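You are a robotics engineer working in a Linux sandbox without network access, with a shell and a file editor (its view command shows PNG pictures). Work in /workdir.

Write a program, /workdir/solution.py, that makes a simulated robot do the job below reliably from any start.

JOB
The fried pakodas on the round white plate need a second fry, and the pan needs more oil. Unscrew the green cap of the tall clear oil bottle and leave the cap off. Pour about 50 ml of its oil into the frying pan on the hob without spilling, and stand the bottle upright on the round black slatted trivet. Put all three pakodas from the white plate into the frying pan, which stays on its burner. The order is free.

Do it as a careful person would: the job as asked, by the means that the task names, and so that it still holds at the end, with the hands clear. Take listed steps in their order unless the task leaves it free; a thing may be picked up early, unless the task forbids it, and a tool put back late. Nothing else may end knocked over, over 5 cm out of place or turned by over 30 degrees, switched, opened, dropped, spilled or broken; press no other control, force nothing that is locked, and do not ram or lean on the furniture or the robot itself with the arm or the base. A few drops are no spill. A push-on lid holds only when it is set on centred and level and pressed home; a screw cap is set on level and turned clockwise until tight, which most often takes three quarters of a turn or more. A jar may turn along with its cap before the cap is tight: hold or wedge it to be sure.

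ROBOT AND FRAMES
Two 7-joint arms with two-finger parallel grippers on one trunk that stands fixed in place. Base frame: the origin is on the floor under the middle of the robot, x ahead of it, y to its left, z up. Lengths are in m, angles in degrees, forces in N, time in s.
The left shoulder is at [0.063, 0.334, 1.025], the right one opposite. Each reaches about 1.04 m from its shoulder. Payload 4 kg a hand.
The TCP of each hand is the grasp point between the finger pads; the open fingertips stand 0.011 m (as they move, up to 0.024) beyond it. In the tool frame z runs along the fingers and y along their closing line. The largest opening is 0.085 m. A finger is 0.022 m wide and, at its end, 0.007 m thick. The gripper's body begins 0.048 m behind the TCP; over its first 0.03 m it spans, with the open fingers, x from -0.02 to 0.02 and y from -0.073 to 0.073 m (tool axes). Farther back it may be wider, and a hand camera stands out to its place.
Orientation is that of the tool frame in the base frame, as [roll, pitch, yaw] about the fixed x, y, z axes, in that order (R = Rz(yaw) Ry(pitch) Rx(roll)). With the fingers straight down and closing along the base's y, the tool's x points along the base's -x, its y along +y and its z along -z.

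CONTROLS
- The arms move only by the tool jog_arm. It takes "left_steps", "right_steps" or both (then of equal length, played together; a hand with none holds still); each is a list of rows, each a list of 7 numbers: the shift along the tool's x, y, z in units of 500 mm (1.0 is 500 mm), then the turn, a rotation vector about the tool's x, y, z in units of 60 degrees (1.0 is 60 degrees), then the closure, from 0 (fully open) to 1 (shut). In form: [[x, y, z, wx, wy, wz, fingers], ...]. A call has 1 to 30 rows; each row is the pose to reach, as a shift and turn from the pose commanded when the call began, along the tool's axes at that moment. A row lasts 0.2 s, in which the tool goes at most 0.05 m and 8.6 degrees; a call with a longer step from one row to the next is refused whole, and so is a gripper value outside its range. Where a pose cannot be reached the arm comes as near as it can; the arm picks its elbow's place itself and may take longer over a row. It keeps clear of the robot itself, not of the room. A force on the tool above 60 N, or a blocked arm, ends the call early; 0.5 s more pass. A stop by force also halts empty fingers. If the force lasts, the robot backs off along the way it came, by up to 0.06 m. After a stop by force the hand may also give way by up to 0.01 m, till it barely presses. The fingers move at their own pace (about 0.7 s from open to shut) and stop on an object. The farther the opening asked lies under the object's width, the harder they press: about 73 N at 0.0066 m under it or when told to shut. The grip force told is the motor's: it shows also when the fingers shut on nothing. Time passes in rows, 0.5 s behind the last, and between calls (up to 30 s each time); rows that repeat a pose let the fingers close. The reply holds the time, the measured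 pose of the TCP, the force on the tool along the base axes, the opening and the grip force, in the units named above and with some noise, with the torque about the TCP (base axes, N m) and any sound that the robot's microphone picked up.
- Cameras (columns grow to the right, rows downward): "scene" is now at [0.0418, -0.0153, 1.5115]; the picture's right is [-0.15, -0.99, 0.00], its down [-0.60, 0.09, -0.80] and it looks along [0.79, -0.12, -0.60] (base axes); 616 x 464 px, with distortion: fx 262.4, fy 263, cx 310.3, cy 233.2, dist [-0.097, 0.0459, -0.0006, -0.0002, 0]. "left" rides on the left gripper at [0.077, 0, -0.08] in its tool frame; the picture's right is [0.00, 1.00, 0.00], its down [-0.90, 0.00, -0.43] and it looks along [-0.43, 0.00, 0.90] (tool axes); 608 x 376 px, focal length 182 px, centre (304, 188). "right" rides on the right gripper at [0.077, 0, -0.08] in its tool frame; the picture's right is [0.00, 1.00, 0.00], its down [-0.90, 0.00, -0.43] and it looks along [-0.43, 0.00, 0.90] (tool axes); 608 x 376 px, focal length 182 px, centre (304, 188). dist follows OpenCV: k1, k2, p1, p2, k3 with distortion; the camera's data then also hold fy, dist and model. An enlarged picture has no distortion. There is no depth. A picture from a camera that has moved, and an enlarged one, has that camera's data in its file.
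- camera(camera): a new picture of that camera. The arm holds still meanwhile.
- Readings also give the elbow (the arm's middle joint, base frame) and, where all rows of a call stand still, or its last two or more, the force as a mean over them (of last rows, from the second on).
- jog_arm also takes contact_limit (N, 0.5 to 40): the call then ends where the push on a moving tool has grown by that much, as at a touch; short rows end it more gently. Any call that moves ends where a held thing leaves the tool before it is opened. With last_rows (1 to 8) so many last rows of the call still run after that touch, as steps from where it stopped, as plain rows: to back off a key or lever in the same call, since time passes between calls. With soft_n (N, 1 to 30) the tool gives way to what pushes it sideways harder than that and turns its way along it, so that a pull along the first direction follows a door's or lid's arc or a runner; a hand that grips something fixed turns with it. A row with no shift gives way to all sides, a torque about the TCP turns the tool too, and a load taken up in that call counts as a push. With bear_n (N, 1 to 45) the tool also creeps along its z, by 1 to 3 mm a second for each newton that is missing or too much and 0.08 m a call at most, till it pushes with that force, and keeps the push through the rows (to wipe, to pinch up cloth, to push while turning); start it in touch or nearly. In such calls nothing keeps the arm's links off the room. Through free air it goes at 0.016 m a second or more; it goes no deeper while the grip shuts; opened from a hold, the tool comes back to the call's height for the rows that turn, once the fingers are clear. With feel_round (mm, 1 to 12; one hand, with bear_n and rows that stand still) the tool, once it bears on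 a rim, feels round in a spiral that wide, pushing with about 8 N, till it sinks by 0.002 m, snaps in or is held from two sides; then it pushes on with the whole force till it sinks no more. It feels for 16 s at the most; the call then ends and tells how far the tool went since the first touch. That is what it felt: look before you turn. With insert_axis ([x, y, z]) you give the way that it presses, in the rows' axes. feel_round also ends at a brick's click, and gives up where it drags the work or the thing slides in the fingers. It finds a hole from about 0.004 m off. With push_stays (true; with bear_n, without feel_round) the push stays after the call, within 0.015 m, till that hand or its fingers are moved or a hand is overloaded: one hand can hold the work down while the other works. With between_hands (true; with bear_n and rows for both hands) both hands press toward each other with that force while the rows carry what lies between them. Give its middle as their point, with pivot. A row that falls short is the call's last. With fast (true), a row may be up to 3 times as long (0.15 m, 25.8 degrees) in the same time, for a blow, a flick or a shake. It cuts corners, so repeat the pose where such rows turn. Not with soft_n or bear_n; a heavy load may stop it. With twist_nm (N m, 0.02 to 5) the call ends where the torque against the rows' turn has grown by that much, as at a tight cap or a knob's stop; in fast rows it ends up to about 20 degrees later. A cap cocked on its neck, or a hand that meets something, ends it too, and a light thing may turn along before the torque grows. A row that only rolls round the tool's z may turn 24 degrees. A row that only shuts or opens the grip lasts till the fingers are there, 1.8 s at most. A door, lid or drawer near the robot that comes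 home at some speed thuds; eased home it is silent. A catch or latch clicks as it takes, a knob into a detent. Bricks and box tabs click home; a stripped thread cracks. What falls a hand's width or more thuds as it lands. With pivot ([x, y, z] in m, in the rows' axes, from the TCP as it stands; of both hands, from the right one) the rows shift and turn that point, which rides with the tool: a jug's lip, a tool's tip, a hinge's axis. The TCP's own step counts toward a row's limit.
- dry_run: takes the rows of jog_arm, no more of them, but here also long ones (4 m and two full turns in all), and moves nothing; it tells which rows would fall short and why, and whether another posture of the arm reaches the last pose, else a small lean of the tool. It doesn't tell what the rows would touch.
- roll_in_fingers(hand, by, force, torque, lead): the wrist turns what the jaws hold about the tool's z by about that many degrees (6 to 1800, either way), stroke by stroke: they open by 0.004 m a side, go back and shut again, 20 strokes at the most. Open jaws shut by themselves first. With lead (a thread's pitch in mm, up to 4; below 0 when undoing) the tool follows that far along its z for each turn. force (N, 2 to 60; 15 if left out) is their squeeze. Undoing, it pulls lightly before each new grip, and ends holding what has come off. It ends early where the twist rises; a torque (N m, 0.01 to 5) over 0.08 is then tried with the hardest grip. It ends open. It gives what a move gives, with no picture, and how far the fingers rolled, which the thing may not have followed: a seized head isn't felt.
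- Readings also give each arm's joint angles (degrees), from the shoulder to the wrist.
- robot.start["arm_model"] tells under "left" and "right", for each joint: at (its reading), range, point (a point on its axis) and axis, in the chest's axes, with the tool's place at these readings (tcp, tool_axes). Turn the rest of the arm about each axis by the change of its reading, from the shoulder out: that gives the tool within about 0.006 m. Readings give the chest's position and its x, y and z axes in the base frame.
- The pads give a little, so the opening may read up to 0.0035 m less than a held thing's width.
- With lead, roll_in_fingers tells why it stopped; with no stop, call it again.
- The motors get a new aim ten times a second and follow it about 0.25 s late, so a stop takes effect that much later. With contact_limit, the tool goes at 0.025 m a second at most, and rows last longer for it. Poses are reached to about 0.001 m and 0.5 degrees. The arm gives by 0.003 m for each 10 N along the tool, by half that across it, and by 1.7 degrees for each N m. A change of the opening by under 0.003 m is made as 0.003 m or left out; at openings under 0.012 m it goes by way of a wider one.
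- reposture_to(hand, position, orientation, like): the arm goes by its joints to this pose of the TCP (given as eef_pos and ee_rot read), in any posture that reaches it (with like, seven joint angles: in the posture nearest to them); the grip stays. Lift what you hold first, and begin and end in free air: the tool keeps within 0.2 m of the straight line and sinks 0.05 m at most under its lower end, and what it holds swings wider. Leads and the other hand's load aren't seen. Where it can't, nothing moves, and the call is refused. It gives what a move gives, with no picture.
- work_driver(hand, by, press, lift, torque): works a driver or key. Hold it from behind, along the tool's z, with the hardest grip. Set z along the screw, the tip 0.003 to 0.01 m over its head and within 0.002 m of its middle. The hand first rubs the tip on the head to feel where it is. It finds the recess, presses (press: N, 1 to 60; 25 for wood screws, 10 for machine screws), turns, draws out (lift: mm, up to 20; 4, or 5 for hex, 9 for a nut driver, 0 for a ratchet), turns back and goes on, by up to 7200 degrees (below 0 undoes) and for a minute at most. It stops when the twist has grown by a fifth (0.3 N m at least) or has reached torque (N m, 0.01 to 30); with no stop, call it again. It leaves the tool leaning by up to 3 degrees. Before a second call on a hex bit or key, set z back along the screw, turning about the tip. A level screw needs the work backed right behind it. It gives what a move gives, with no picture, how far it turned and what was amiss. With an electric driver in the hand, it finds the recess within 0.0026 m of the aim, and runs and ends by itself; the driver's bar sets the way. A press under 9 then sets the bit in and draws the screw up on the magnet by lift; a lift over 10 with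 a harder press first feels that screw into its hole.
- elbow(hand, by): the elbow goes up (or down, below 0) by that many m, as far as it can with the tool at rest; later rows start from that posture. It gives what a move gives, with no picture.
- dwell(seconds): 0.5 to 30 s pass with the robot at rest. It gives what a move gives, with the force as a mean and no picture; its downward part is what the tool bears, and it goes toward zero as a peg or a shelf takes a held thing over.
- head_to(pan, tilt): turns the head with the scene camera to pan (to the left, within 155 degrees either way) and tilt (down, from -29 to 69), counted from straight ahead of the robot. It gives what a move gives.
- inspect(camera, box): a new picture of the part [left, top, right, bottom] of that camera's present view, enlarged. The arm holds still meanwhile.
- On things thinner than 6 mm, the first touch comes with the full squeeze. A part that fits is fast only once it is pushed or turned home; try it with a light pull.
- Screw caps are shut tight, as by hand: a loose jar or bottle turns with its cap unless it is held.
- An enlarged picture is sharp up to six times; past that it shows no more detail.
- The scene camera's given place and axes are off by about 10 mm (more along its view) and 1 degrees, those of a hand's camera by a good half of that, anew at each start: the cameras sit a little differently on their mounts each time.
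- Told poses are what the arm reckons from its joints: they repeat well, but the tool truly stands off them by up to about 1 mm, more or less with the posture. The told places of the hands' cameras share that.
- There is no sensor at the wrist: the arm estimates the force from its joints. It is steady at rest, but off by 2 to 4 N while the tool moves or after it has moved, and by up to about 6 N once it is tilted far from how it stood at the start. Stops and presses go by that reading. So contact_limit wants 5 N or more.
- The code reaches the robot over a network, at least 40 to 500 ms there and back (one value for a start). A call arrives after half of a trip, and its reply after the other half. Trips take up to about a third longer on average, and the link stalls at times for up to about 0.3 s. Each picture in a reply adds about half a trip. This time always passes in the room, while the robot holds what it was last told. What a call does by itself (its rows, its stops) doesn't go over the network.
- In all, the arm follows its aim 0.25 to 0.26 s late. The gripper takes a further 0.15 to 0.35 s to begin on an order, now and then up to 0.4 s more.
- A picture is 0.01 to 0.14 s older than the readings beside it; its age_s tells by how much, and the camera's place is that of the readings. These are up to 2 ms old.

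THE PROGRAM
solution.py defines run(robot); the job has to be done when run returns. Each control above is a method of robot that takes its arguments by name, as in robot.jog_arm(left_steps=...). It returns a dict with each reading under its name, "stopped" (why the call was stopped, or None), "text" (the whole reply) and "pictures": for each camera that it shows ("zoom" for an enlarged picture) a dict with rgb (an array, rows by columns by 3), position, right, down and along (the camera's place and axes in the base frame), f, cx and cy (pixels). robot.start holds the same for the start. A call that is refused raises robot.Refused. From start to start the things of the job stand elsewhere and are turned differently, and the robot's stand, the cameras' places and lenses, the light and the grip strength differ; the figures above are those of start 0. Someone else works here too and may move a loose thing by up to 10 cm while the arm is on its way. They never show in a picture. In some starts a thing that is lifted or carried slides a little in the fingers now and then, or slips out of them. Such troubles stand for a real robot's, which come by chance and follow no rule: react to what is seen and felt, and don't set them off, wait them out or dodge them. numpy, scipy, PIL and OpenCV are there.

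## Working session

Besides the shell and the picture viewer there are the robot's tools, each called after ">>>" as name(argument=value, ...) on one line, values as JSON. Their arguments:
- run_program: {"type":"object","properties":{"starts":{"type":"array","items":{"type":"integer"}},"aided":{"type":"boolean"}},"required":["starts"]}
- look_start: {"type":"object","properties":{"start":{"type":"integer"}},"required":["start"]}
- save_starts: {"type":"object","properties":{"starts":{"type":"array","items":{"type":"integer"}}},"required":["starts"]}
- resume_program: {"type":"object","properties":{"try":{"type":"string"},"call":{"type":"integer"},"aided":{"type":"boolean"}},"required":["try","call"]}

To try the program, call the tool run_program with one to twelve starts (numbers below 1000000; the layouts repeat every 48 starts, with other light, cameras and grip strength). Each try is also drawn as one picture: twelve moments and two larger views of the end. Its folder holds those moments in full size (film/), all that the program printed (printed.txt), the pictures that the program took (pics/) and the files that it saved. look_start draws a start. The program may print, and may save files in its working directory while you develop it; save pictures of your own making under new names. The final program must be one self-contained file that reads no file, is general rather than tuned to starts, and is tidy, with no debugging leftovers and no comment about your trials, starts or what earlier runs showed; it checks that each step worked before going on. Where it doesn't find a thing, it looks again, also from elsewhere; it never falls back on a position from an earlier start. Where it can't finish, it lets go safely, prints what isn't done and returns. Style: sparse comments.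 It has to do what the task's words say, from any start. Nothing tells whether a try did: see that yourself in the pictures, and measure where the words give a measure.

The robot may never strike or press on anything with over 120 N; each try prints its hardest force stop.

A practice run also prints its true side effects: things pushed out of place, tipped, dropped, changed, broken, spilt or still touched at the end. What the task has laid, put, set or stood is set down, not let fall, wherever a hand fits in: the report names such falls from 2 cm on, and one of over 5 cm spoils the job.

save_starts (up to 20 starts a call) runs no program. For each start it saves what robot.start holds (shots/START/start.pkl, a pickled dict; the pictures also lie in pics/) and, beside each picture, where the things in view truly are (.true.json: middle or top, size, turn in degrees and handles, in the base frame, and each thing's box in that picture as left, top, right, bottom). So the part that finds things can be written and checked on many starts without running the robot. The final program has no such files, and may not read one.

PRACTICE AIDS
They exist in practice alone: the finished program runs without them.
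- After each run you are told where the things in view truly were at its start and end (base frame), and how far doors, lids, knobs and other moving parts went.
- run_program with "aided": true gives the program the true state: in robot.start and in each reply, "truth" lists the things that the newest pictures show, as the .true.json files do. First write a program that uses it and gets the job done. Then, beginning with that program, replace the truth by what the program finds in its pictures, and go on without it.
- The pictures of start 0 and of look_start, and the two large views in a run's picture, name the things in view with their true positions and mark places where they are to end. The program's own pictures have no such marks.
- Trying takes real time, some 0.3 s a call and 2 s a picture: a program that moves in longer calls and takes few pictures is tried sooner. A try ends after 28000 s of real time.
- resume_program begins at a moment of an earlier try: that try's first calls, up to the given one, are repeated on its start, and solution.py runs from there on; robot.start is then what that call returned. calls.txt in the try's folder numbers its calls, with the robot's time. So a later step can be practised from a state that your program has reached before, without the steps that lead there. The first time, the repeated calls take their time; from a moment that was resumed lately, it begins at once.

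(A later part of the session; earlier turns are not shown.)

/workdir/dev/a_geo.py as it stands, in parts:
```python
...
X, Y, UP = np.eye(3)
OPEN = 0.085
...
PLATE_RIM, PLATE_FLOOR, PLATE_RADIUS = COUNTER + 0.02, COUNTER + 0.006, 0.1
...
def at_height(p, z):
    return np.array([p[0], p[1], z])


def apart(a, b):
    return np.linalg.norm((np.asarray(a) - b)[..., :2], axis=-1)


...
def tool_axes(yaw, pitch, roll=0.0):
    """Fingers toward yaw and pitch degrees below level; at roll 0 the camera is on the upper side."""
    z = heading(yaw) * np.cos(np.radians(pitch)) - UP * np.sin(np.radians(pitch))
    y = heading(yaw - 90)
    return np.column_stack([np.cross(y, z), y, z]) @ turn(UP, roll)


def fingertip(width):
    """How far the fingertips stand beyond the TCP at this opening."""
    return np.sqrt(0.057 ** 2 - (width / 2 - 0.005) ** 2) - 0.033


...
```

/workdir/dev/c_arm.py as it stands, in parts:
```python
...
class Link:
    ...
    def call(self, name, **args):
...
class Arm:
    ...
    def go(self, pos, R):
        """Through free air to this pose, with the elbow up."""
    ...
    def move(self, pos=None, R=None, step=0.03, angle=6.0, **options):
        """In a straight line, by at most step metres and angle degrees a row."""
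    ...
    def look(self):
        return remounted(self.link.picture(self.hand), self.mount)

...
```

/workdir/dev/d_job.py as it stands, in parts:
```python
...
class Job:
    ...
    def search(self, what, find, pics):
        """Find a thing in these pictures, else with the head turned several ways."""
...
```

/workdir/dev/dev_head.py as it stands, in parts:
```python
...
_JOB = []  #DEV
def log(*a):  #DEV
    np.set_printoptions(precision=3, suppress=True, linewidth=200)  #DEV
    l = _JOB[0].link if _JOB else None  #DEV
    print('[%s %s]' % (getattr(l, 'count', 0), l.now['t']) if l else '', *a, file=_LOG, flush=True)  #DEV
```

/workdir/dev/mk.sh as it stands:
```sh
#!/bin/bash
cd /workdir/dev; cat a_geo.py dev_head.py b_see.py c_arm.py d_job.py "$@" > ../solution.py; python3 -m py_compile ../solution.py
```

```bash
cd /workdir/dev; cat > e20.py <<'E'


def run(robot):
    import traceback
    job = Job(robot); _JOB.append(job)
    rng = np.random.default_rng(list(__import__('os').urandom(4)))
    arm = job.left
    floor = PLATE_FLOOR
    def near(lump):
        return min(job.link.truth['pakoda'], key=lambda t: apart(t['centre'], lump))
    def rows(cs, moving=True):
        arm.asked = (1 - cs[-1]) * OPEN
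        t = job.link.now['t']
        n = len(cs)
        job.link.call('jog_arm', left_steps=[[0, 0, (-0.6 if (n - i) % 2 == 0 and moving else 0.0) / 500, 0, 0, 0, float(c)] for i, c in enumerate(cs)])
        return [round(job.link.now['t'] - t, 1), round(arm.width * 1000, 1), arm.squeeze]
    def rest():
        job.link.call('dwell', seconds=0.5)
        return [round(arm.width * 1000, 1), arm.squeeze]
    WIDE = 1 - 0.039 / OPEN
    try:
        rows([WIDE], False)
        for name, cs in (('plain', [0.7199] * 2), ('fwd', [0.7199, 0.7360]), ('late', [0.7199] * 5 + [0.7360]), ('two', [0.7099, 0.7250, 0.7400, 0.7400]),
                         ('fwd1', [0.7199, 0.7299]), ('fwdq', [0.7101, 0.7262])):
            out = []
            for _ in range(2):
                a = rows(cs); b = rest(); c = rows(cs[-1:] * 2)
                out.append((a, b, c))
                rows([WIDE], False)
            log('AIR', name, out)
        lumps = [np.array(t['centre']) for t in job.link.truth['pakoda']]
        lumps.sort(key=lambda p: p[1])
        t0 = job.link.now['t']
        for k, (lump, until) in enumerate(zip(lumps, (55, 100, 145))):
            R = tool_axes(-90, 90)
            if k == 0:
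                arm.go(lump + 0.1 * UP, R)
            arm.asked = 0.04
            arm.move(at_height(arm.pos, lump[2] + 0.05))
            arm.move(lump + 0.05 * UP, R)
            tip = fingertip(0.025)
            log('NEW', k)
            ref = None; i = 0
            while job.link.now['t'] < t0 + until:
                if i % 3 == 0:
                    arm.look(); t = near(lump); lump = np.array(t['centre']); yaw = t['yaw']
                i += 1
                R = tool_axes(yaw + rng.uniform(-8, 8), 90)
                arm.asked = 0.039
                arm.move(at_height(lump, floor + 0.003 + tip) + rng.uniform(-0.001, 0.001) * R[:, 1], R, step=0.01, angle=8)
                wide = arm.width
                a = rows([0.7199, 0.7360])
                b = rest()
                c = rows([0.7360] * 2)
                log('CYC F', 22.4, round(wide * 1000, 1), a, b, c)
                est = arm.width * 1000 + arm.squeeze / 6
                rows([WIDE], False)
                if ref is not None and est < ref - 2.5 or est < 25: break
                ref = est if ref is None else 0.7 * ref + 0.3 * est
        arm.move(arm.pos + 0.05 * UP)
    except Exception:
        log(traceback.format_exc())
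E
./mk.sh e20.py
```

```text
(no output)
```

>>> run_program(starts=[15,21,63,103,3,69], aided=true)

```text
start 15: the program ran to its end; ended at 226 s after 154 calls; force stops 0; side effects: pakoda broken; pakoda broken; picture: runs/031_start15/film.png
truly, at the start (base frame, m): sunflower oil bottle middle [0.435, -0.448, 1.006], turned -157.0 degrees; frying pan middle [0.754, -0.126, 0.948], turned -114.0 degrees; trivet top [0.438, -0.259, 0.888], turned -110.0 degrees; pakoda middle [0.435, 0.27, 0.889], turned -90.0 degrees; pakoda middle [0.435, 0.19, 0.888], turned -90.0 degrees; pakoda middle [0.5, 0.23, 0.889], turned -90.0 degrees; lid middle [0.435, -0.448, 1.137], turned -156.0 degrees; trivet middle [0.438, -0.259, 0.879], turned -110.0 degrees; side plate middle [0.46, 0.23, 0.88], turned -90.0 degrees
truly, at the end (base frame, m): sunflower oil bottle middle [0.435, -0.448, 1.006], turned -157.0 degrees; frying pan middle [0.754, -0.126, 0.948], turned -114.0 degrees; trivet top [0.438, -0.259, 0.888], turned -110.0 degrees; pakoda middle [0.463, 0.274, 0.889], turned -89.0 degrees; pakoda middle [0.47, 0.237, 0.887], turned -78.0 degrees; pakoda middle [0.515, 0.234, 0.889], turned -132.0 degrees; side plate middle [0.47, 0.232, 0.88], turned -92.0 degrees; lid middle [0.435, -0.448, 1.137], turned -156.0 degrees; batter bowl middle [0.73, 0.405, 0.911], turned -90.0 degrees; trivet middle [0.438, -0.259, 0.879], turned -110.0 degrees; tablespoon middle [0.71, 0.55, 0.88], turned -8.0 degrees; top drawer middle [0.552, 0.63, 0.752], slid to 0.0 (shut 0.0, open 0.475); large burner crown middle [0.776, -0.037, 0.895], turned -90.0 degrees
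truly, parts that move: top drawer slides from 0 (shut) to 475 (open) mm: 0 at the start, 0 to 0 on the way, 0 at the end; left hob cupboard door turns from 0 (shut) to 108 (open) degrees: 0 at the start, 0 to 0 on the way, 0 at the end

start 21: the program ran to its end; ended at 199 s after 160 calls; force stops 0; side effects: pakoda broken; pakoda broken; picture: runs/031_start21/film.png
truly, at the start (base frame, m): sunflower oil bottle middle [0.346, -0.367, 1.006], turned 167.0 degrees; frying pan middle [0.754, -0.176, 0.948], turned -114.0 degrees; trivet top [0.452, -0.158, 0.888], turned -174.0 degrees; pakoda middle [0.435, 0.22, 0.889], turned -90.0 degrees; pakoda middle [0.435, 0.14, 0.888], turned -90.0 degrees; pakoda middle [0.5, 0.18, 0.889], turned -90.0 degrees; lid middle [0.346, -0.367, 1.137], turned 167.0 degrees; trivet middle [0.452, -0.158, 0.879], turned -174.0 degrees; side plate middle [0.46, 0.18, 0.88], turned -90.0 degrees
truly, at the end (base frame, m): sunflower oil bottle middle [0.346, -0.367, 1.006], turned 167.0 degrees; frying pan middle [0.754, -0.176, 0.948], turned -114.0 degrees; trivet top [0.452, -0.158, 0.888], turned -174.0 degrees; pakoda middle [0.443, 0.223, 0.888], turned -89.0 degrees; pakoda middle [0.444, 0.144, 0.888], turned -101.0 degrees; pakoda middle [0.502, 0.184, 0.889], turned -124.0 degrees; side plate middle [0.46, 0.18, 0.88], turned -90.0 degrees; lid middle [0.346, -0.367, 1.137], turned 167.0 degrees; batter bowl middle [0.73, 0.355, 0.911], turned -90.0 degrees; trivet middle [0.452, -0.158, 0.879], turned -174.0 degrees; tablespoon middle [0.71, 0.5, 0.88], turned -8.0 degrees; top drawer middle [0.552, 0.58, 0.752], slid to 0.0 (shut 0.0, open 0.475)
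truly, parts that move: left hob cupboard door turns from 0 (shut) to 108 (open) degrees: 0 at the start, 0 to 0 on the way, 0 at the end; top drawer slides from 0 (shut) to 475 (open) mm: 0 at the start, 0 to 0 on the way, 0 at the end

start 63: the program ran to its end; ended at 181 s after 144 calls; force stops 0; side effects: pakoda broken; pakoda broken; pakoda broken; picture: runs/031_start63/film.png
truly, at the start (base frame, m): sunflower oil bottle middle [0.435, -0.448, 1.006], turned -157.0 degrees; frying pan middle [0.754, -0.126, 0.948], turned -114.0 degrees; trivet top [0.438, -0.259, 0.888], turned -110.0 degrees; pakoda middle [0.435, 0.27, 0.889], turned -90.0 degrees; pakoda middle [0.435, 0.19, 0.888], turned -90.0 degrees; pakoda middle [0.5, 0.23, 0.889], turned -90.0 degrees; lid middle [0.435, -0.448, 1.137], turned -156.0 degrees; trivet middle [0.438, -0.259, 0.879], turned -110.0 degrees; side plate middle [0.46, 0.23, 0.88], turned -90.0 degrees
truly, at the end (base frame, m): sunflower oil bottle middle [0.435, -0.448, 1.006], turned -157.0 degrees; frying pan middle [0.754, -0.126, 0.948], turned -114.0 degrees; trivet top [0.438, -0.259, 0.888], turned -110.0 degrees; pakoda middle [0.44, 0.269, 0.888], turned -97.0 degrees; pakoda middle [0.444, 0.197, 0.888], turned -78.0 degrees; pakoda middle [0.503, 0.23, 0.889], turned -106.0 degrees; side plate middle [0.46, 0.23, 0.88], turned -90.0 degrees; lid middle [0.435, -0.448, 1.137], turned -156.0 degrees; batter bowl middle [0.73, 0.405, 0.911], turned -90.0 degrees; trivet middle [0.438, -0.259, 0.879], turned -110.0 degrees; tablespoon middle [0.71, 0.55, 0.88], turned -8.0 degrees; top drawer middle [0.552, 0.63, 0.752], slid to 0.0 (shut 0.0, open 0.475)
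truly, parts that move: left hob cupboard door turns from 0 (shut) to 108 (open) degrees: 0 at the start, 0 to 0 on the way, 0 at the end; top drawer slides from 0 (shut) to 475 (open) mm: 0 at the start, 0 to 0 on the way, 0 at the end

start 103: the program ran to its end; ended at 205 s after 169 calls; force stops 0; side effects: pakoda broken; picture: runs/031_start103/film.png
truly, at the start (base frame, m): sunflower oil bottle middle [0.509, -0.381, 1.006], turned 179.0 degrees; frying pan middle [0.754, -0.126, 0.948], turned -114.0 degrees; trivet top [0.483, -0.07, 0.888], turned 155.0 degrees; pakoda middle [0.435, 0.27, 0.889], turned -90.0 degrees; pakoda middle [0.435, 0.19, 0.888], turned -90.0 degrees; pakoda middle [0.5, 0.23, 0.889], turned -90.0 degrees; lid middle [0.509, -0.381, 1.137], turned 179.0 degrees; side plate middle [0.46, 0.23, 0.88], turned -90.0 degrees; trivet middle [0.483, -0.07, 0.879], turned 155.0 degrees
truly, at the end (base frame, m): sunflower oil bottle middle [0.509, -0.381, 1.006], turned 179.0 degrees; frying pan middle [0.754, -0.126, 0.948], turned -114.0 degrees; trivet top [0.483, -0.07, 0.888], turned 155.0 degrees; pakoda middle [0.442, 0.268, 0.889], turned -100.0 degrees; pakoda middle [0.444, 0.195, 0.888], turned -89.0 degrees; pakoda middle [0.501, 0.227, 0.889], turned -103.0 degrees; side plate middle [0.46, 0.23, 0.88], turned -90.0 degrees; lid middle [0.509, -0.381, 1.137], turned 179.0 degrees; batter bowl middle [0.73, 0.405, 0.911], turned -90.0 degrees; trivet middle [0.483, -0.07, 0.879], turned 155.0 degrees; tablespoon middle [0.71, 0.55, 0.88], turned -8.0 degrees; top drawer middle [0.552, 0.63, 0.752], slid to 0.0 (shut 0.0, open 0.475)
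truly, parts that move: left hob cupboard door turns from 0 (shut) to 108 (open) degrees: 0 at the start, 0 to 0 on the way, 0 at the end; top drawer slides from 0 (shut) to 475 (open) mm: 0 at the start, 0 to 0 on the way, 0 at the end

start 3: the program ran to its end; ended at 217 s after 170 calls; force stops 0; side effects: none; picture: runs/031_start3/film.png
truly, at the start (base frame, m): sunflower oil bottle middle [0.415, -0.327, 1.006], turned -111.0 degrees; frying pan middle [0.804, -0.126, 0.948], turned -114.0 degrees; trivet top [0.547, -0.062, 0.888], turned -119.0 degrees; pakoda middle [0.485, 0.27, 0.889], turned -90.0 degrees; pakoda middle [0.485, 0.19, 0.888], turned -90.0 degrees; pakoda middle [0.55, 0.23, 0.889], turned -90.0 degrees; lid middle [0.415, -0.327, 1.137], turned -111.0 degrees; side plate middle [0.51, 0.23, 0.88], turned -90.0 degrees; trivet middle [0.547, -0.062, 0.879], turned -119.0 degrees
truly, at the end (base frame, m): sunflower oil bottle middle [0.415, -0.327, 1.006], turned -111.0 degrees; frying pan middle [0.804, -0.126, 0.948], turned -114.0 degrees; trivet top [0.547, -0.062, 0.888], turned -119.0 degrees; pakoda middle [0.498, 0.272, 0.889], turned -99.0 degrees; pakoda middle [0.496, 0.191, 0.888], turned -95.0 degrees; pakoda middle [0.552, 0.229, 0.889], turned -106.0 degrees; side plate middle [0.51, 0.23, 0.88], turned -90.0 degrees; lid middle [0.415, -0.327, 1.137], turned -111.0 degrees; batter bowl middle [0.78, 0.405, 0.911], turned -90.0 degrees; trivet middle [0.547, -0.062, 0.879], turned -119.0 degrees; tablespoon middle [0.76, 0.55, 0.88], turned -8.0 degrees; top drawer middle [0.602, 0.63, 0.752], slid to 0.0 (shut 0.0, open 0.475)
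truly, parts that move: left hob cupboard door turns from 0 (shut) to 108 (open) degrees: 0 at the start, 0 to 0 on the way, 0 at the end; top drawer slides from 0 (shut) to 475 (open) mm: 0 at the start, 0 to 0 on the way, 0 at the end

start 69: the program ran to its end; ended at 209 s after 186 calls; force stops 0; side effects: none; picture: runs/031_start69/film.png
truly, at the start (base frame, m): sunflower oil bottle middle [0.346, -0.367, 1.006], turned 167.0 degrees; frying pan middle [0.754, -0.176, 0.948], turned -114.0 degrees; trivet top [0.452, -0.158, 0.888], turned -174.0 degrees; pakoda middle [0.435, 0.22, 0.889], turned -90.0 degrees; pakoda middle [0.435, 0.14, 0.888], turned -90.0 degrees; pakoda middle [0.5, 0.18, 0.889], turned -90.0 degrees; lid middle [0.346, -0.367, 1.137], turned 167.0 degrees; side plate middle [0.46, 0.18, 0.88], turned -90.0 degrees; trivet middle [0.452, -0.158, 0.879], turned -174.0 degrees
truly, at the end (base frame, m): sunflower oil bottle middle [0.346, -0.367, 1.006], turned 167.0 degrees; frying pan middle [0.754, -0.176, 0.948], turned -114.0 degrees; trivet top [0.452, -0.158, 0.888], turned -174.0 degrees; pakoda middle [0.444, 0.211, 0.889], turned -102.0 degrees; pakoda middle [0.443, 0.149, 0.888], turned -86.0 degrees; pakoda middle [0.505, 0.18, 0.889], turned -102.0 degrees; side plate middle [0.46, 0.18, 0.88], turned -90.0 degrees; lid middle [0.346, -0.367, 1.137], turned 167.0 degrees; batter bowl middle [0.73, 0.355, 0.911], turned -90.0 degrees; trivet middle [0.452, -0.158, 0.879], turned -174.0 degrees; tablespoon middle [0.71, 0.5, 0.88], turned -8.0 degrees; top drawer middle [0.552, 0.58, 0.752], slid to 0.0 (shut 0.0, open 0.475)
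truly, parts that move: left hob cupboard door turns from 0 (shut) to 108 (open) degrees: 0 at the start, 0 to 0 on the way, 0 at the end; top drawer slides from 0 (shut) to 475 (open) mm: 0 at the start, 0 to 0 on the way, 0 at the end
```

```bash
cd /workdir/runs; python3 - <<'E'
import re,glob
for s in (15,21,63,103,3,69):
    print('==',s)
    for l in open(f'031_start{s}/log.txt'):
        if 'AIR' in l and s in (15,21,3):
            m=re.search(r'AIR (\w+) (.*)',l); print('  ',m[1],' | '.join(f"{a[0]}s {a[1]} {b[0]} {c[1]}" for a,b,c in eval(m[2])))
        if 'NEW' in l: print('\n  NEW',end=' ')
        m=re.search(r'CYC F \S+ \S+ (\[.*?\]) (\[.*?\]) (\[.*?\])',l)
        if m:
            a,b,c=map(eval,m.groups()); print(f"{a[1]}/{a[2]:.0f}>{b[0]}/{b[1]:.0f}>{c[1]}/{c[2]:.0f};",end=' ')
    print()
E
```

```text
== 15
   plain 1.6s 24.0 24.0 24.0 | 1.7s 24.0 24.0 24.0
   fwd 1.6s 24.0 24.0 24.0 | 1.7s 24.0 24.0 24.0
   late 2.5s 24.0 24.0 24.0 | 2.4s 24.0 24.0 24.0
   two 2.0s 22.0 22.0 22.0 | 2.6s 22.0 22.0 22.0
   fwd1 1.7s 24.0 24.0 24.0 | 1.8s 24.0 24.0 24.0
   fwdq 1.8s 25.2 25.2 25.2 | 1.7s 25.2 25.2 25.2

  NEW 24.8/17>24.8/16>24.8/16; 24.8/15>24.8/14>24.8/14; 24.8/12>24.8/11>24.8/12; 22.4/7>22.4/6>22.4/7; 
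  NEW 25.6/23>25.6/22>25.6/22; 25.6/18>25.6/18>25.6/18; 25.6/23>25.6/24>25.6/24; 24.8/13>24.8/12>24.8/13; 24.0/0>22.0/0>22.0/0; 
  NEW 25.2/20>25.2/19>25.2/19; 25.2/21>25.2/21>25.2/20; 25.2/18>25.2/18>25.2/18; 25.6/17>25.6/16>25.6/17; 25.2/20>25.2/20>25.2/20; 25.2/15>25.2/15>25.2/15; 25.2/16>25.2/16>25.2/16; 25.2/15>25.2/16>25.2/15; 25.2/19>25.2/19>25.2/19; 
== 21
   plain 1.4s 23.1 23.1 23.1 | 1.4s 23.1 23.1 23.1
   fwd 1.4s 23.1 23.1 23.1 | 1.4s 23.1 23.1 23.1
   late 2.2s 23.1 23.1 23.1 | 2.4s 23.1 23.1 23.1
   two 2.3s 21.1 21.1 21.1 | 2.5s 21.1 21.1 21.1
   fwd1 1.5s 23.1 23.1 23.1 | 1.4s 23.1 23.1 23.1
   fwdq 1.5s 24.5 24.5 24.5 | 1.4s 24.5 24.5 24.5

  NEW 24.8/21>24.8/21>24.8/21; 24.8/18>24.8/18>24.8/18; 24.8/17>24.8/17>24.8/16; 24.8/15>24.8/16>24.8/15; 24.8/17>24.8/16>24.8/16; 24.1/42>24.5/9>24.5/9; 24.1/14>24.1/14>24.5/14; 28.6/4>23.5/2>23.5/3; 
  NEW 25.2/22>25.2/21>25.2/21; 25.5/20>25.5/20>25.5/20; 25.5/20>25.5/20>25.5/21; 25.5/20>25.5/20>25.5/20; 25.5/20>25.5/20>25.5/21; 25.5/20>25.5/19>25.5/19; 25.5/21>25.5/22>25.5/21; 
  NEW 25.5/22>25.5/21>25.5/22; 25.5/20>25.5/21>25.5/21; 24.8/17>24.8/18>24.8/17; 22.4/0>22.4/0>22.4/0; 
== 63

  NEW 24.8/20>24.8/20>24.8/20; 24.8/18>24.8/18>24.8/18; 24.8/21>24.8/20>24.8/20; 24.8/20>24.8/20>24.8/20; 24.8/17>24.8/16>24.8/16; 24.8/15>24.8/15>24.8/15; 24.8/15>24.8/15>24.8/15; 24.0/14>24.4/13>24.4/13; 
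  NEW 25.6/23>25.6/23>25.6/22; 25.2/16>25.2/16>25.2/16; 25.2/18>25.2/18>25.2/18; 25.6/18>25.6/18>25.6/18; 25.2/19>25.2/18>25.2/18; 25.2/16>25.2/17>25.2/17; 25.2/18>25.2/18>25.2/17; 
  NEW 21.6/55>22.8/0>22.8/0; 
== 103

  NEW 25.3/22>25.3/21>25.3/22; 25.3/17>25.3/17>25.3/18; 25.3/18>25.3/18>25.3/18; 25.3/22>25.3/22>25.3/22; 25.3/18>25.3/18>25.3/18; 25.3/18>25.3/18>25.3/18; 25.3/21>25.3/21>25.3/21; 25.3/18>25.3/18>25.3/19; 25.3/21>25.3/22>25.3/21; 
  NEW 26.0/21>26.0/21>26.0/21; 26.0/19>26.0/19>26.0/19; 25.5/23>25.5/23>25.5/23; 25.5/22>25.5/22>25.5/22; 26.0/19>26.0/18>26.0/19; 25.3/21>25.3/21>25.3/20; 
  NEW 25.3/20>25.3/20>25.3/20; 25.3/19>25.3/19>25.3/19; 25.3/18>25.3/19>25.3/19; 25.3/19>25.3/19>25.3/19; 24.8/12>24.8/13>24.8/12; 32.0/0>23.7/4>23.7/4; 
== 3
   plain 1.6s 24.0 24.0 24.0 | 1.5s 24.0 24.0 24.0
   fwd 1.5s 24.0 24.0 24.0 | 1.6s 24.0 24.0 24.0
   late 2.5s 24.0 24.0 24.0 | 2.3s 24.0 24.0 24.0
   two 2.0s 22.0 22.0 22.0 | 2.4s 22.0 22.0 22.0
   fwd1 1.5s 24.0 24.0 24.0 | 1.5s 24.0 24.0 24.0
   fwdq 1.5s 25.2 25.2 25.2 | 1.5s 25.2 25.2 25.2

  NEW 26.0/18>26.0/18>26.0/18; 26.0/18>26.0/18>26.0/18; 26.0/18>26.0/18>26.0/18; 25.2/19>25.2/19>25.2/19; 25.6/16>25.6/16>25.6/16; 25.6/20>25.6/19>25.6/20; 25.2/18>25.2/18>25.2/18; 25.2/16>25.2/16>25.2/15; 
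  NEW 26.4/23>26.8/24>26.8/24; 26.8/20>26.8/20>26.8/21; 26.8/24>26.4/24>26.4/24; 26.4/19>26.4/20>26.4/19; 26.4/24>26.4/25>26.4/24; 26.4/21>26.4/21>26.4/21; 
  NEW 26.4/20>26.4/20>26.4/20; 26.0/20>26.0/20>26.0/20; 26.0/20>26.0/20>26.0/20; 26.4/19>26.4/19>26.4/19; 26.4/20>26.4/19>26.4/20; 26.4/21>26.4/20>26.4/21; 26.0/19>26.0/18>26.0/19; 
== 69

  NEW 26.0/23>26.0/23>26.0/23; 26.0/23>26.0/23>26.0/23; 25.6/24>25.6/24>25.6/24; 25.6/20>25.6/20>25.6/20; 25.6/22>25.6/22>25.6/22; 25.6/22>25.6/22>25.6/22; 25.6/19>25.6/19>25.6/19; 25.6/19>25.6/19>25.6/19; 25.6/22>25.6/22>25.6/22; 
  NEW 25.6/22>25.6/23>25.6/22; 25.6/19>25.6/18>25.6/19; 26.0/15>26.0/15>26.0/14; 25.6/19>25.6/19>25.6/19; 25.6/21>25.6/21>25.6/21; 25.6/17>25.6/18>25.6/17; 26.0/15>26.0/15>26.0/14; 
  NEW 26.0/22>26.0/21>26.0/21; 25.2/21>25.2/20>25.2/21; 25.6/18>25.6/18>25.6/18; 25.6/19>25.6/19>25.6/19; 25.6/20>25.6/20>25.6/20; 25.6/17>25.6/17>25.6/18; 25.6/19>25.6/19>25.6/19; 25.6/14>25.6/14>25.6/14; 
```

```bash
cd /workdir/runs; sed -n 14,107p ../dev/e13.py | cut -c1-170; f=$(grep -l "ROLE cap" 022_*/log.txt); echo $f; grep CYC $f | cut -d' ' -f4-11 | sort -k2 -n | awk '{printf "%s ", $2":"$5$6$7$8; if (NR%4==0) print ""}' | cut -c1-200
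```

```text
    if kind == 'bear': opt = dict(bear_n=2)
    if kind == 'back1': steps = [[0, 0, z, 0, 0, 0, c(w - 0.0033 * (i < 1))] for i, z in enumerate(wig(10))]
    if kind == 'back2': steps = [[0, 0, z, 0, 0, 0, c(w - 0.0033 * (i < 2))] for i, z in enumerate(wig(10))]
    if kind == 'ramp': steps = [[0, 0, z, 0, 0, 0, c(w0 + (w - w0) * min(1, (i + 1) / 12))] for i, z in enumerate(wig(18))]
    if kind == 'T': steps = [[0, 0, -0.6 / 500, 0, 0, 0, c(w)]]
    r = arm.link.robot.jog_arm(**{arm.hand + '_steps': steps}, **opt)
    arm.link.now = r
    return [round(r['t'] - t, 1), round(arm.width * 1000, 1), arm.squeeze] + ([r['stopped'][:60]] if r['stopped'] else [])

def rest(arm):
    r = arm.link.call('dwell', seconds=0.5)
    return [round(arm.width * 1000, 1), arm.squeeze]

def run(robot):
    job = Job(robot); _JOB.append(job)
    rng = np.random.default_rng(list(__import__('os').urandom(4)))
    b = job.link.truth['sunflower oil bottle'][0]['centre']
    near = lambda L: any(apart(b, p + (0,)) < 0.004 for p in L)
    role = 'mix'
    if near([(0.507, -0.346)]): role = 'cap'
    if near([(0.449, -0.299)]): role = 'trace'
    if near([(0.346, -0.367)]): role = 'right'
    if near([(0.525, -0.524), (0.456, -0.384), (0.355, -0.407)]): role = 'roll'
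    log('ROLE', role)
    END = 380
    if role == 'cap':
        arm = job.right
        arm.go(RIGHT_POST, tool_axes(arm.yaw_to(RIGHT_POST), 90))
        R = tool_axes(arm.yaw_to(np.array(b)), 90)
        arm.move(at_height(b, CAP_GRIP + 0.04), R); arm.settle(at_height(b, CAP_GRIP + 0.04), R)
        arm.feel_to(at_height(b, CAP_GRIP), R); arm.settle(at_height(b, CAP_GRIP), R)
        log('NEW', 36)
        while job.link.now['t'] < END:
            c = order(arm, 0.043, 'A')
            w = round(float(rng.uniform(0.0325, 0.0352)), 4)
            kind = str(rng.choice(['A', 'B']))
            log('CYC', kind, round(w * 1000, 1), 43, order(arm, w, kind), rest(arm), 43, c, c, 'dz 0')
        return
    if role == 'right':
        job.left.go(np.array([0.3, 0.6, 1.2]), tool_axes(45, 90))
        job.right.calibrate(RIGHT_POST, 25)
        job.left = job.right
        job.right.move(np.array([0.45, 0.1, 1.15]), tool_axes(job.right.yaw_to(np.array([0.45, 0.1, 1.15])), 90))
        job.plate = job.search('plate', find_plate, [job.right.look()])
    else:
        job.plate = job.search('plate', find_plate, job.left.calibrate(LEFT_POST, -35))
    arm = job.left
    done = []
    def pinch(width):
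        done.append(arm.pos)
        home, R = arm.pos, arm.axes
        log('NEW', round(width * 1000, 1))
        if role == 'roll':
            for i in range(14):
                if job.link.now['t'] > END: break
                t = job.link.now['t']
                force, lead = float(rng.choice([3, 6])), [-0.1, -2][i % 2]
                r = job.link.call('roll_in_fingers', hand='left', by=-6, force=force, lead=lead)
                log('ROLL', force, lead, round(r['t'] - t, 1), arm.width, arm.squeeze, (arm.pos - home) * 1000, r['text'][:200].replace('\n', ' ') if i < 2 else str(r['st
                if arm.squeeze > 1:
                    arm.asked = arm.width - 0.0005
                    arm.move(home, R); log('  kept', arm.width, arm.squeeze, rest(arm))
                order(arm, 0.036, 'A'); arm.move(home, R)
            return False
        w0, misses = 0.0285, 0
        for i in range(200):
            if job.link.now['t'] > END: break
            kind = str(rng.choice(['B', 'high', 'soft', 'lim', 'back1', 'back2', 'ramp'])) if role == 'mix' else 'T' if role == 'trace' else 'B'
            w = round(w0 - float(rng.uniform(0.0012, 0.002) if 'back' in kind else rng.uniform(0.002, 0.003)), 4)
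            if kind == 'high': arm.move(home + 0.004 * UP, R)
            wide = arm.width
            a = order(arm, w, kind)
            if role == 'trace':
                n = job.link.count
                for _ in range(12): job.link.picture('left')
                log('PICS', i, n)
            b = rest(arm)
            c = order(arm, w0 + 0.007, 'A')
            log('CYC', kind, round(w * 1000, 1), round(wide * 1000, 1), a, b, round(arm.asked * 1000), c, c, 'dz %.1f' % ((arm.pos - home)[2] * 1000))
            if np.linalg.norm(arm.pos - home) > 0.0006: arm.move(home, R)
            if b[0] / 1000 > w + 0.0035: continue
            if b[1] < 1.5: w0 -= 0.002; misses += 1
            else: w0 = 0.5 * w0 + 0.5 * (b[0] + 0.14 * b[1]) / 1000; misses = 0
            if misses > 3 or w0 < 0.016 or (role == 'trace' and i > 30): break
        if role == 'trace': job.link.now['t'] = 999
        return False
    job.pinch = pinch
    for _ in range(6):
        if job.link.now['t'] > END - 50 or (role == 'trace' and done): break
        lumps = job.pakodas_on_plate()
        fresh = [p for p in lumps if all(apart(p, d) > 0.02 for d in done)] or lumps
        if not fresh: break
        job.pan = max(fresh, key=lambda p: p[0])
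        job.pick_pakoda(lumps)
022_start43/log.txt
32.5:36.0,18.3][36.0,17.9] 32.6:36.0,17.6][36.0,17.0] 32.6:36.0,16.6][36.0,16.7] 32.6:36.0,16.9][36.0,17.0] 
32.7:36.0,17.7][36.0,17.4] 32.7:36.0,18.6][36.0,18.0] 32.7:36.0,17.9][36.0,18.1] 32.7:36.0,17.9][36.0,17.9] 
32.8:36.0,17.8][36.0,17.5] 32.8:36.0,17.4][36.0,17.7] 32.8:36.0,16.9][36.0,16.7] 32.8:36.0,17.1][36.0,17.3] 
32.8:36.0,17.4][36.0,17.6] 32.8:36.0,17.5][36.0,17.7] 32.9:36.0,18.1][36.0,17.5] 32.9:36.0,17.2][36.0,17.3] 
32.9:36.0,17.2][36.0,17.8] 32.9:36.0,17.6][36.0,18.1] 32.9:36.0,17.5][36.0,17.2] 32.9:36.0,17.4][36.0,17.3] 
33.0:36.0,17.7][36.0,17.6] 33.0:36.0,15.8][36.0,15.8] 33.0:36.0,17.3][36.0,17.5] 33.1:36.0,17.8][36.0,18.0] 
33.1:36.0,17.0][36.0,18.1] 33.1:36.0,11.8][36.0,11.9] 33.1:36.0,12.0][36.0,12.4] 33.3:36.0,11.8][36.0,11.5] 
33.3:36.0,12.0][36.0,11.8] 33.3:36.0,10.5][36.0,9.8] 33.4:36.0,11.8][36.0,11.5] 33.4:36.0,12.2][36.0,12.3] 
33.4:36.0,11.0][36.0,11.5] 33.4:36.0,11.4][36.0,11.2] 33.4:36.0,12.1][36.0,12.1] 33.4:36.0,10.4][36.0,10.4] 
33.4:36.0,9.8][36.0,9.9] 33.5:36.0,12.8][36.0,12.7] 33.5:36.0,10.7][36.0,11.2] 33.5:36.0,12.3][36.0,11.9] 
33.6:36.0,10.1][36.0,10.2] 33.6:36.0,11.8][36.0,11.2] 33.6:36.0,9.4][36.0,9.5] 33.6:36.0,11.7][36.0,12.0] 
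33.6:36.0,13.0][36.0,13.0] 33.6:36.0,11.3][36.0,11.7] 33.7:36.0,13.2][36.0,12.2] 33.7:36.0,12.6][36.0,12.4] 
33.8:36.0,10.0][36.0,9.8] 33.8:36.0,10.0][36.0,10.0] 33.9:36.0,7.7][36.0,7.7] 33.9:36.0,7.8][36.0,7.4] 
33.9:36.0,12.4][36.0,12.7] 33.9:36.0,10.4][36.0,10.7] 34.0:36.0,7.7][36.0,7.7] 34.0:36.0,12.2][36.0,13.0] 
34.0:36.0,12.2][36.0,12.7] 34.2:36.0,6.5][36.0,7.1] 34.3:36.0,7.3][36.0,7.0] 34.3:36.0,6.9][36.0,7.3] 
34.3:36.0,7.6][36.0,7.2] 34.4:36.0,7.1][36.0,7.7] 34.4:36.0,7.3][36.0,7.3] 34.4:36.0,7.5][36.0,7.7] 
34.5:36.0,8.1][36.0,8.0] 34.5:36.0,6.0][36.0,7.4] 34.5:36.0,7.6][36.0,7.8] 34.6:36.0,7.3][36.0,6.7] 
34.7:36.0,5.3][36.0,4.8] 34.7:36.0,6.6][36.0,6.6] 34.7:36.0,58.5][36.0,58.6] 34.7:36.0,7.3][36.0,7.7] 
34.7:36.0,7.2][36.0,6.7] 34.7:36.0,7.5][36.0,7.3] 34.7:36.0,6.6][36.0,7.0] 34.8:36.0,4.9][36.0,5.3] 
34.8:36.0,7.0][36.0,7.0] 34.9:36.0,2.6][36.0,2.0] 34.9:36.0,2.7][36.0,2.1] 34.9:36.0,3.0][36.0,2.7] 
35.0:36.0,2.6][36.0,3.3] 35.1:36.0,2.5][36.0,1.6] 35.1:36.0,2.7][36.0,2.4] 35.1:36.0,2.2][36.0,2.3] 
35.1:36.0,2.2][36.0,2.3] 35.1:36.0,1.8][36.0,2.5] 35.1:36.0,2.5][36.0,1.9] 35.1:36.0,2.6][36.0,2.5] 
35.2:36.0,1.1][36.0,1.4] 35.2:36.0,1.5][36.0,1.9] 35.2:36.0,3.0][36.0,2.2] 35.2:36.0,2.2][36.0,2.0] 
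```

```bash
cd /workdir/runs; f=$(grep -l "ROLE trace" 022_*/log.txt); echo $f; grep -v "lump\|sight\|touch\|mount" $f | cut -c1-190 | head -50; grep -H SHUT 028_*/log.txt | sed 's/\/log.txt.*SHUT//'
```

```text
022_start1/log.txt
[0 0.0] ROLE trace
[22 42.2] NEW 29.7
[34 43.8] PICS 0 22
[35 47.4] CYC T 25.7 38.5 [1.6, 28.1, 8.3] [28.1, 8.7] 36 [1.6, 35.9, 0.0] [1.6, 35.9, 0.0] dz 1.2
[48 49.3] PICS 1 36
[49 53.0] CYC T 26.4 35.9 [1.1, 28.3, 7.6] [28.3, 7.7] 36 [1.6, 36.4, 0.0] [1.6, 36.4, 0.0] dz 1.1
[62 54.9] PICS 2 50
[63 58.5] CYC T 26.5 36.4 [1.2, 28.3, 7.6] [28.3, 7.1] 36 [1.6, 36.4, 0.1] [1.6, 36.4, 0.1] dz 1.0
[76 60.4] PICS 3 64
[77 64.1] CYC T 27.2 36.9 [1.1, 28.3, 6.2] [28.3, 6.5] 36 [1.5, 36.4, 0.1] [1.5, 36.4, 0.1] dz 1.0
[90 66.0] PICS 4 78
[91 69.5] CYC T 26.7 36.9 [1.1, 28.3, 6.6] [28.3, 6.3] 36 [1.4, 36.4, 0.1] [1.4, 36.4, 0.1] dz 1.1
[104 71.6] PICS 5 92
[105 75.3] CYC T 26.6 36.9 [1.4, 28.3, 6.5] [28.3, 6.6] 36 [1.6, 36.4, 0.2] [1.6, 36.4, 0.2] dz 1.1
[118 77.2] PICS 6 106
[119 80.8] CYC T 26.5 36.9 [1.2, 28.3, 6.9] [28.3, 7.0] 36 [1.6, 36.9, 0.0] [1.6, 36.9, 0.0] dz 1.1
[132 83.6] PICS 7 120
[133 87.2] CYC T 26.3 36.9 [2.0, 28.1, 6.1] [28.3, 6.7] 36 [1.6, 36.4, 0.1] [1.6, 36.4, 0.1] dz 1.1
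[146 89.3] PICS 8 134
[147 93.0] CYC T 26.9 36.4 [1.3, 28.3, 6.9] [28.3, 6.7] 36 [1.6, 36.4, 0.1] [1.6, 36.4, 0.1] dz 1.0
[160 94.9] PICS 9 148
[161 99.0] CYC T 26.3 36.9 [1.2, 28.9, 6.6] [28.9, 6.7] 36 [2.0, 36.4, 0.1] [2.0, 36.4, 0.1] dz 1.1
[174 100.9] PICS 10 162
[175 104.6] CYC T 26.9 36.9 [1.1, 28.9, 7.5] [28.9, 7.3] 37 [1.6, 36.9, 0.1] [1.6, 36.9, 0.1] dz 0.9
[188 106.3] PICS 11 176
[189 109.9] CYC T 27.2 37.2 [1.0, 28.9, 5.9] [28.9, 6.4] 37 [1.6, 36.9, 0.1] [1.6, 36.9, 0.1] dz 0.9
[202 111.8] PICS 12 190
[203 115.6] CYC T 27.6 37.2 [1.1, 28.9, 4.8] [28.9, 5.0] 37 [1.7, 36.9, 0.2] [1.7, 36.9, 0.2] dz 1.1
[216 117.7] PICS 13 204
[217 121.4] CYC T 27.3 37.2 [1.3, 28.9, 5.7] [28.9, 6.0] 37 [1.6, 36.9, 0.0] [1.6, 36.9, 0.0] dz 1.1
[230 123.7] PICS 14 218
[231 127.2] CYC T 27.6 37.2 [1.5, 28.9, 3.5, 'stopped in row 1 (left hand): the held thing left the tool; '] [28.9, 3.7] 37 [1.0, 37.2, 0.0] [1.0, 37.2, 0.0] dz 1.0
[244 129.8] PICS 15 232
[245 133.0] CYC T 26.6 37.2 [1.9, 28.3, 6.6] [28.1, 6.3] 37 [1.1, 36.4, 0.0] [1.1, 36.4, 0.0] dz 0.4
[257 134.2] PICS 16 245
[258 137.6] CYC T 26.5 36.4 [1.2, 28.1, 6.2] [28.1, 5.3] 36 [1.2, 36.4, 0.2] [1.2, 36.4, 0.2] dz 1.1
[271 139.5] PICS 17 259
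[272 142.5] CYC T 27.0 36.4 [1.2, 28.9, 4.1] [28.9, 4.1] 36 [1.0, 35.9, 0.0] [1.0, 35.9, 0.0] dz 0.4
[284 144.3] PICS 18 272
[285 147.6] CYC T 26.6 35.9 [1.8, 28.1, 6.3] [28.1, 5.7] 36 [1.2, 36.4, 0.1] [1.2, 36.4, 0.1] dz 1.2
[298 149.7] PICS 19 286
[299 152.9] CYC T 26.2 36.4 [1.4, 28.3, 7.1] [28.3, 6.9] 36 [1.1, 36.4, 0.2] [1.1, 36.4, 0.2] dz 0.4
[311 154.1] PICS 20 299
[312 157.3] CYC T 26.4 36.4 [1.2, 28.3, 6.2] [28.3, 5.8] 36 [1.1, 36.4, 0.0] [1.1, 36.4, 0.0] dz 1.3
[325 159.2] PICS 21 313
[326 162.3] CYC T 26.5 36.4 [1.1, 28.3, 5.9] [28.3, 5.4] 36 [1.0, 36.4, 0.0] [1.0, 36.4, 0.0] dz 0.4
[338 163.4] PICS 22 326
[339 166.7] CYC T 26.6 36.4 [1.1, 28.3, 6.3] [28.3, 5.7] 36 [1.2, 36.9, 0.1] [1.2, 36.9, 0.1] dz 1.2
[352 168.6] PICS 23 340
[353 171.8] CYC T 26.2 36.4 [1.2, 28.3, 6.2] [28.3, 5.7] 36 [1.1, 36.9, 0.1] [1.1, 36.9, 0.1] dz 0.2
028_start100 [1.5, 0.0, 63.0] 0.0 62.8
028_start102 [1.4, 0.0, 57.8] 0.0 57.9
028_start103 [1.6, 0.0, 54.4] 0.0 53.3
028_start111 [1.6, 0.0, 45.3] 0.0 46.4
028_start15 [1.6, 0.0, 51.9] 0.0 52.1
028_start21 [1.6, 0.0, 59.2] 0.0 58.8
028_start3 [1.4, 0.0, 66.0] 0.0 64.9
028_start33 [2.3, 0.0, 56.1] 0.0 56.2
028_start5 [1.6, 0.0, 52.5] 0.0 53.0
028_start55 [1.6, 0.0, 52.5] 0.0 52.3
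028_start63 [1.6, 0.0, 52.5] 0.0 53.2
028_start69 [1.8, 0.0, 63.2] 0.0 63.2
```

```bash
cd /workdir/runs; for d in 030_start*; do echo "$d $(grep -h ' stood' $d/log.txt | cut -d']' -f3) | $(grep -h ' body' $d/log.txt | cut -d']' -f2) | $(grep -h 'cap grip' $d/log.txt | cut -d']' -f2 | cut -c1-22 | tr '\n' ' ') | lat $(python3 - <<E
import re,numpy as np
L=[l.split() for l in open('$d/calls.txt') if len(l.split())>=4]
dt=[float(b[1])-float(a[1]) for a,b in zip(L,L[1:]) if b[3]=='camera']
print(round(np.median(dt),2))
E
)"; done; grep -h "PINCH" -B1 030_start15/log.txt 030_start63/log.txt 030_start103/log.txt | cut -c1-110; sed -n 30,40p 030_start15/calls.txt | tr '\n' ';'
```

```text
030_start1  [-0.634  0.     0.095 -0.137 |  body 0.0764 23.3 |   cap grip 0.0364 59.7  | lat 0.1
030_start103  [ 0.677  0.    -0.006 -0.001 |  body 0.0757 38.5 |   cap grip 0.0361 67.0  | lat 0.1
030_start15  [ 0.614  0.    -0.019  0.    |  body 0.0756 38.4 |   cap grip 0.0364 64.8  | lat 0.4
030_start18  [-6.763  0.    -0.178  2.167 |  body 0.076 31.8 |   cap grip 0.0359 67.8   cap grip 0.0359 65.9  | lat 0.1
030_start21  [ 0.582  0.    -0.     0.045 |  body 0.0755 36.0 |   cap grip 0.0364 79.3  | lat 0.1
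030_start3  [ 0.381  0.    -0.039 -0.006 |  body 0.0765 28.8 |   cap grip 0.0364 79.6  | lat 0.2
030_start33  [-2.028  0.    -0.743  0.196 |  body 0.0756 34.9 |   cap grip 0.0359 74.1  | lat 0.2
030_start36  [-28.27    0.      0.252  -2.823 |  body 0.076 33.6 |   cap grip 0.0365 63.0   cap grip 0.0365 62.5  | lat 0.3
030_start5  [-9.158  0.    -0.871  3.094 |  body 0.076 31.3 |   cap grip 0.0364 66.0   cap grip 0.0364 63.8  | lat 0.1
030_start6  [0.278 0.    0.    0.075 |  body 0.0764 23.7 |   cap grip 0.0359 64.2   cap grip 0.0359 63.9  | lat 0.4
030_start63  [-8.098  0.    -4.007  1.799 |  body 0.0756 40.1 |   cap grip 0.0364 69.9  | lat 0.2
030_start69  [ 0.375  0.    -0.007  0.026 |  body 0.076 30.0 |   cap grip 0.036 76.3   | lat 0.1
[35 88.9]    ! jog_arm stopped in row 4 (left hand): the held thing left the tool; the commanded pose is now t
[35 88.9]  PINCH 0.0213 0.0204 0.2
--
[49 119.4]  touch 0.8796 [-0.8, -0.4, 1.0] [-0.141  0.026 12.7  ]
[51 123.4]  PINCH 0.0213 0.024 12.2
--
[73 169.4]  touch 0.8763 [0.1, -0.4, 0.2] [ 0.239  0.493 10.8  ]
[75 172.6]  PINCH 0.0213 0.0216 1.3
--
[89 203.7]  touch 0.8762 [-2.0, -0.3, -0.2] [ 0.066 -0.386 10.7  ]
[91 211.1]  PINCH 0.0213 0.0216 0.6
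--
[107 245.7]    ! jog_arm stopped in row 4 (left hand): the held thing left the tool; the commanded pose is now
[107 245.7]  PINCH 0.0188 0.0208 11.8
--
[129 292.2]  touch 0.8762 [0.3, -1.5, -2.1] [ 1.147 -0.019  9.8  ]
[131 295.6]  PINCH 0.0213 0.0244 19.0
--
[33 78.3]  touch 0.8767 [-1.0, -0.5, 0.8] [-0.011  0.245 10.4  ]
[35 81.2]  PINCH 0.0213 0.0236 12.1
--
[57 122.5]  touch 0.8765 [0.2, -1.4, 1.7] [0.851 0.083 9.9  ]
[59 126.1]  PINCH 0.0213 0.024 17.4
--
[83 170.6]    ! jog_arm stopped in row 4 (left hand): the held thing left the tool; the commanded pose is now 
[83 170.6]  PINCH 0.0213 0.0244 1.5
--
[97 198.4]  touch 0.8769 [-0.4, 0.3, 1.3] [ 0.014 -0.242 11.1  ]
[99 201.1]  PINCH 0.0213 0.0212 0.1
--
[115 228.8]    ! jog_arm stopped in row 4 (left hand): the held thing left the tool; the commanded pose is now
[115 228.8]  PINCH 0.0188 0.0192 0.1
--
[131 257.2]    ! jog_arm stopped in row 4 (left hand): the held thing left the tool; the commanded pose is now
[131 257.2]  PINCH 0.0163 0.0244 1.1
--
[145 282.5]  touch 0.8764 [0.2, -0.2, -1.0] [ 0.489  0.035 10.8  ]
[147 285.4]  PINCH 0.0163 0.0168 11.7
--
[33 73.0]  touch 0.8767 [0.7, 0.8, 0.1] [-0.627  0.313 10.7  ]
[35 76.4]  PINCH 0.0213 0.0248 19.0
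--
[57 116.4]  touch 0.8790 [1.3, 1.6, -0.7] [ 0.351  0.45  12.6  ]
[59 119.7]  PINCH 0.0213 0.0244 20.6
--
[83 163.1]    ! jog_arm stopped in row 4 (left hand): the held thing left the tool; the commanded pose is now 
[83 163.1]  PINCH 0.0213 0.0212 0.0
--
[97 190.6]  touch 0.8766 [-0.1, -0.3, -1.1] [ 0.202 -0.809 10.9  ]
[99 193.2]  PINCH 0.0213 0.0221 2.9
--
[137 266.3]  touch 0.8766 [-0.3, -0.7, -0.1] [ 0.239 -0.141 10.9  ]
[139 269.1]  PINCH 0.0163 0.0196 21.1
30 78.6 s camera;31 81.6 s jog_arm;32 82.0 s camera;33 84.8 s jog_arm;34 85.9 s jog_arm;35 88.9 s jog_arm;36 91.1 s jog_arm;37 92.4 s jog_arm;38 94.9 s jog_arm;39 97.9 s jog_arm;40 98.2 s camera;
```

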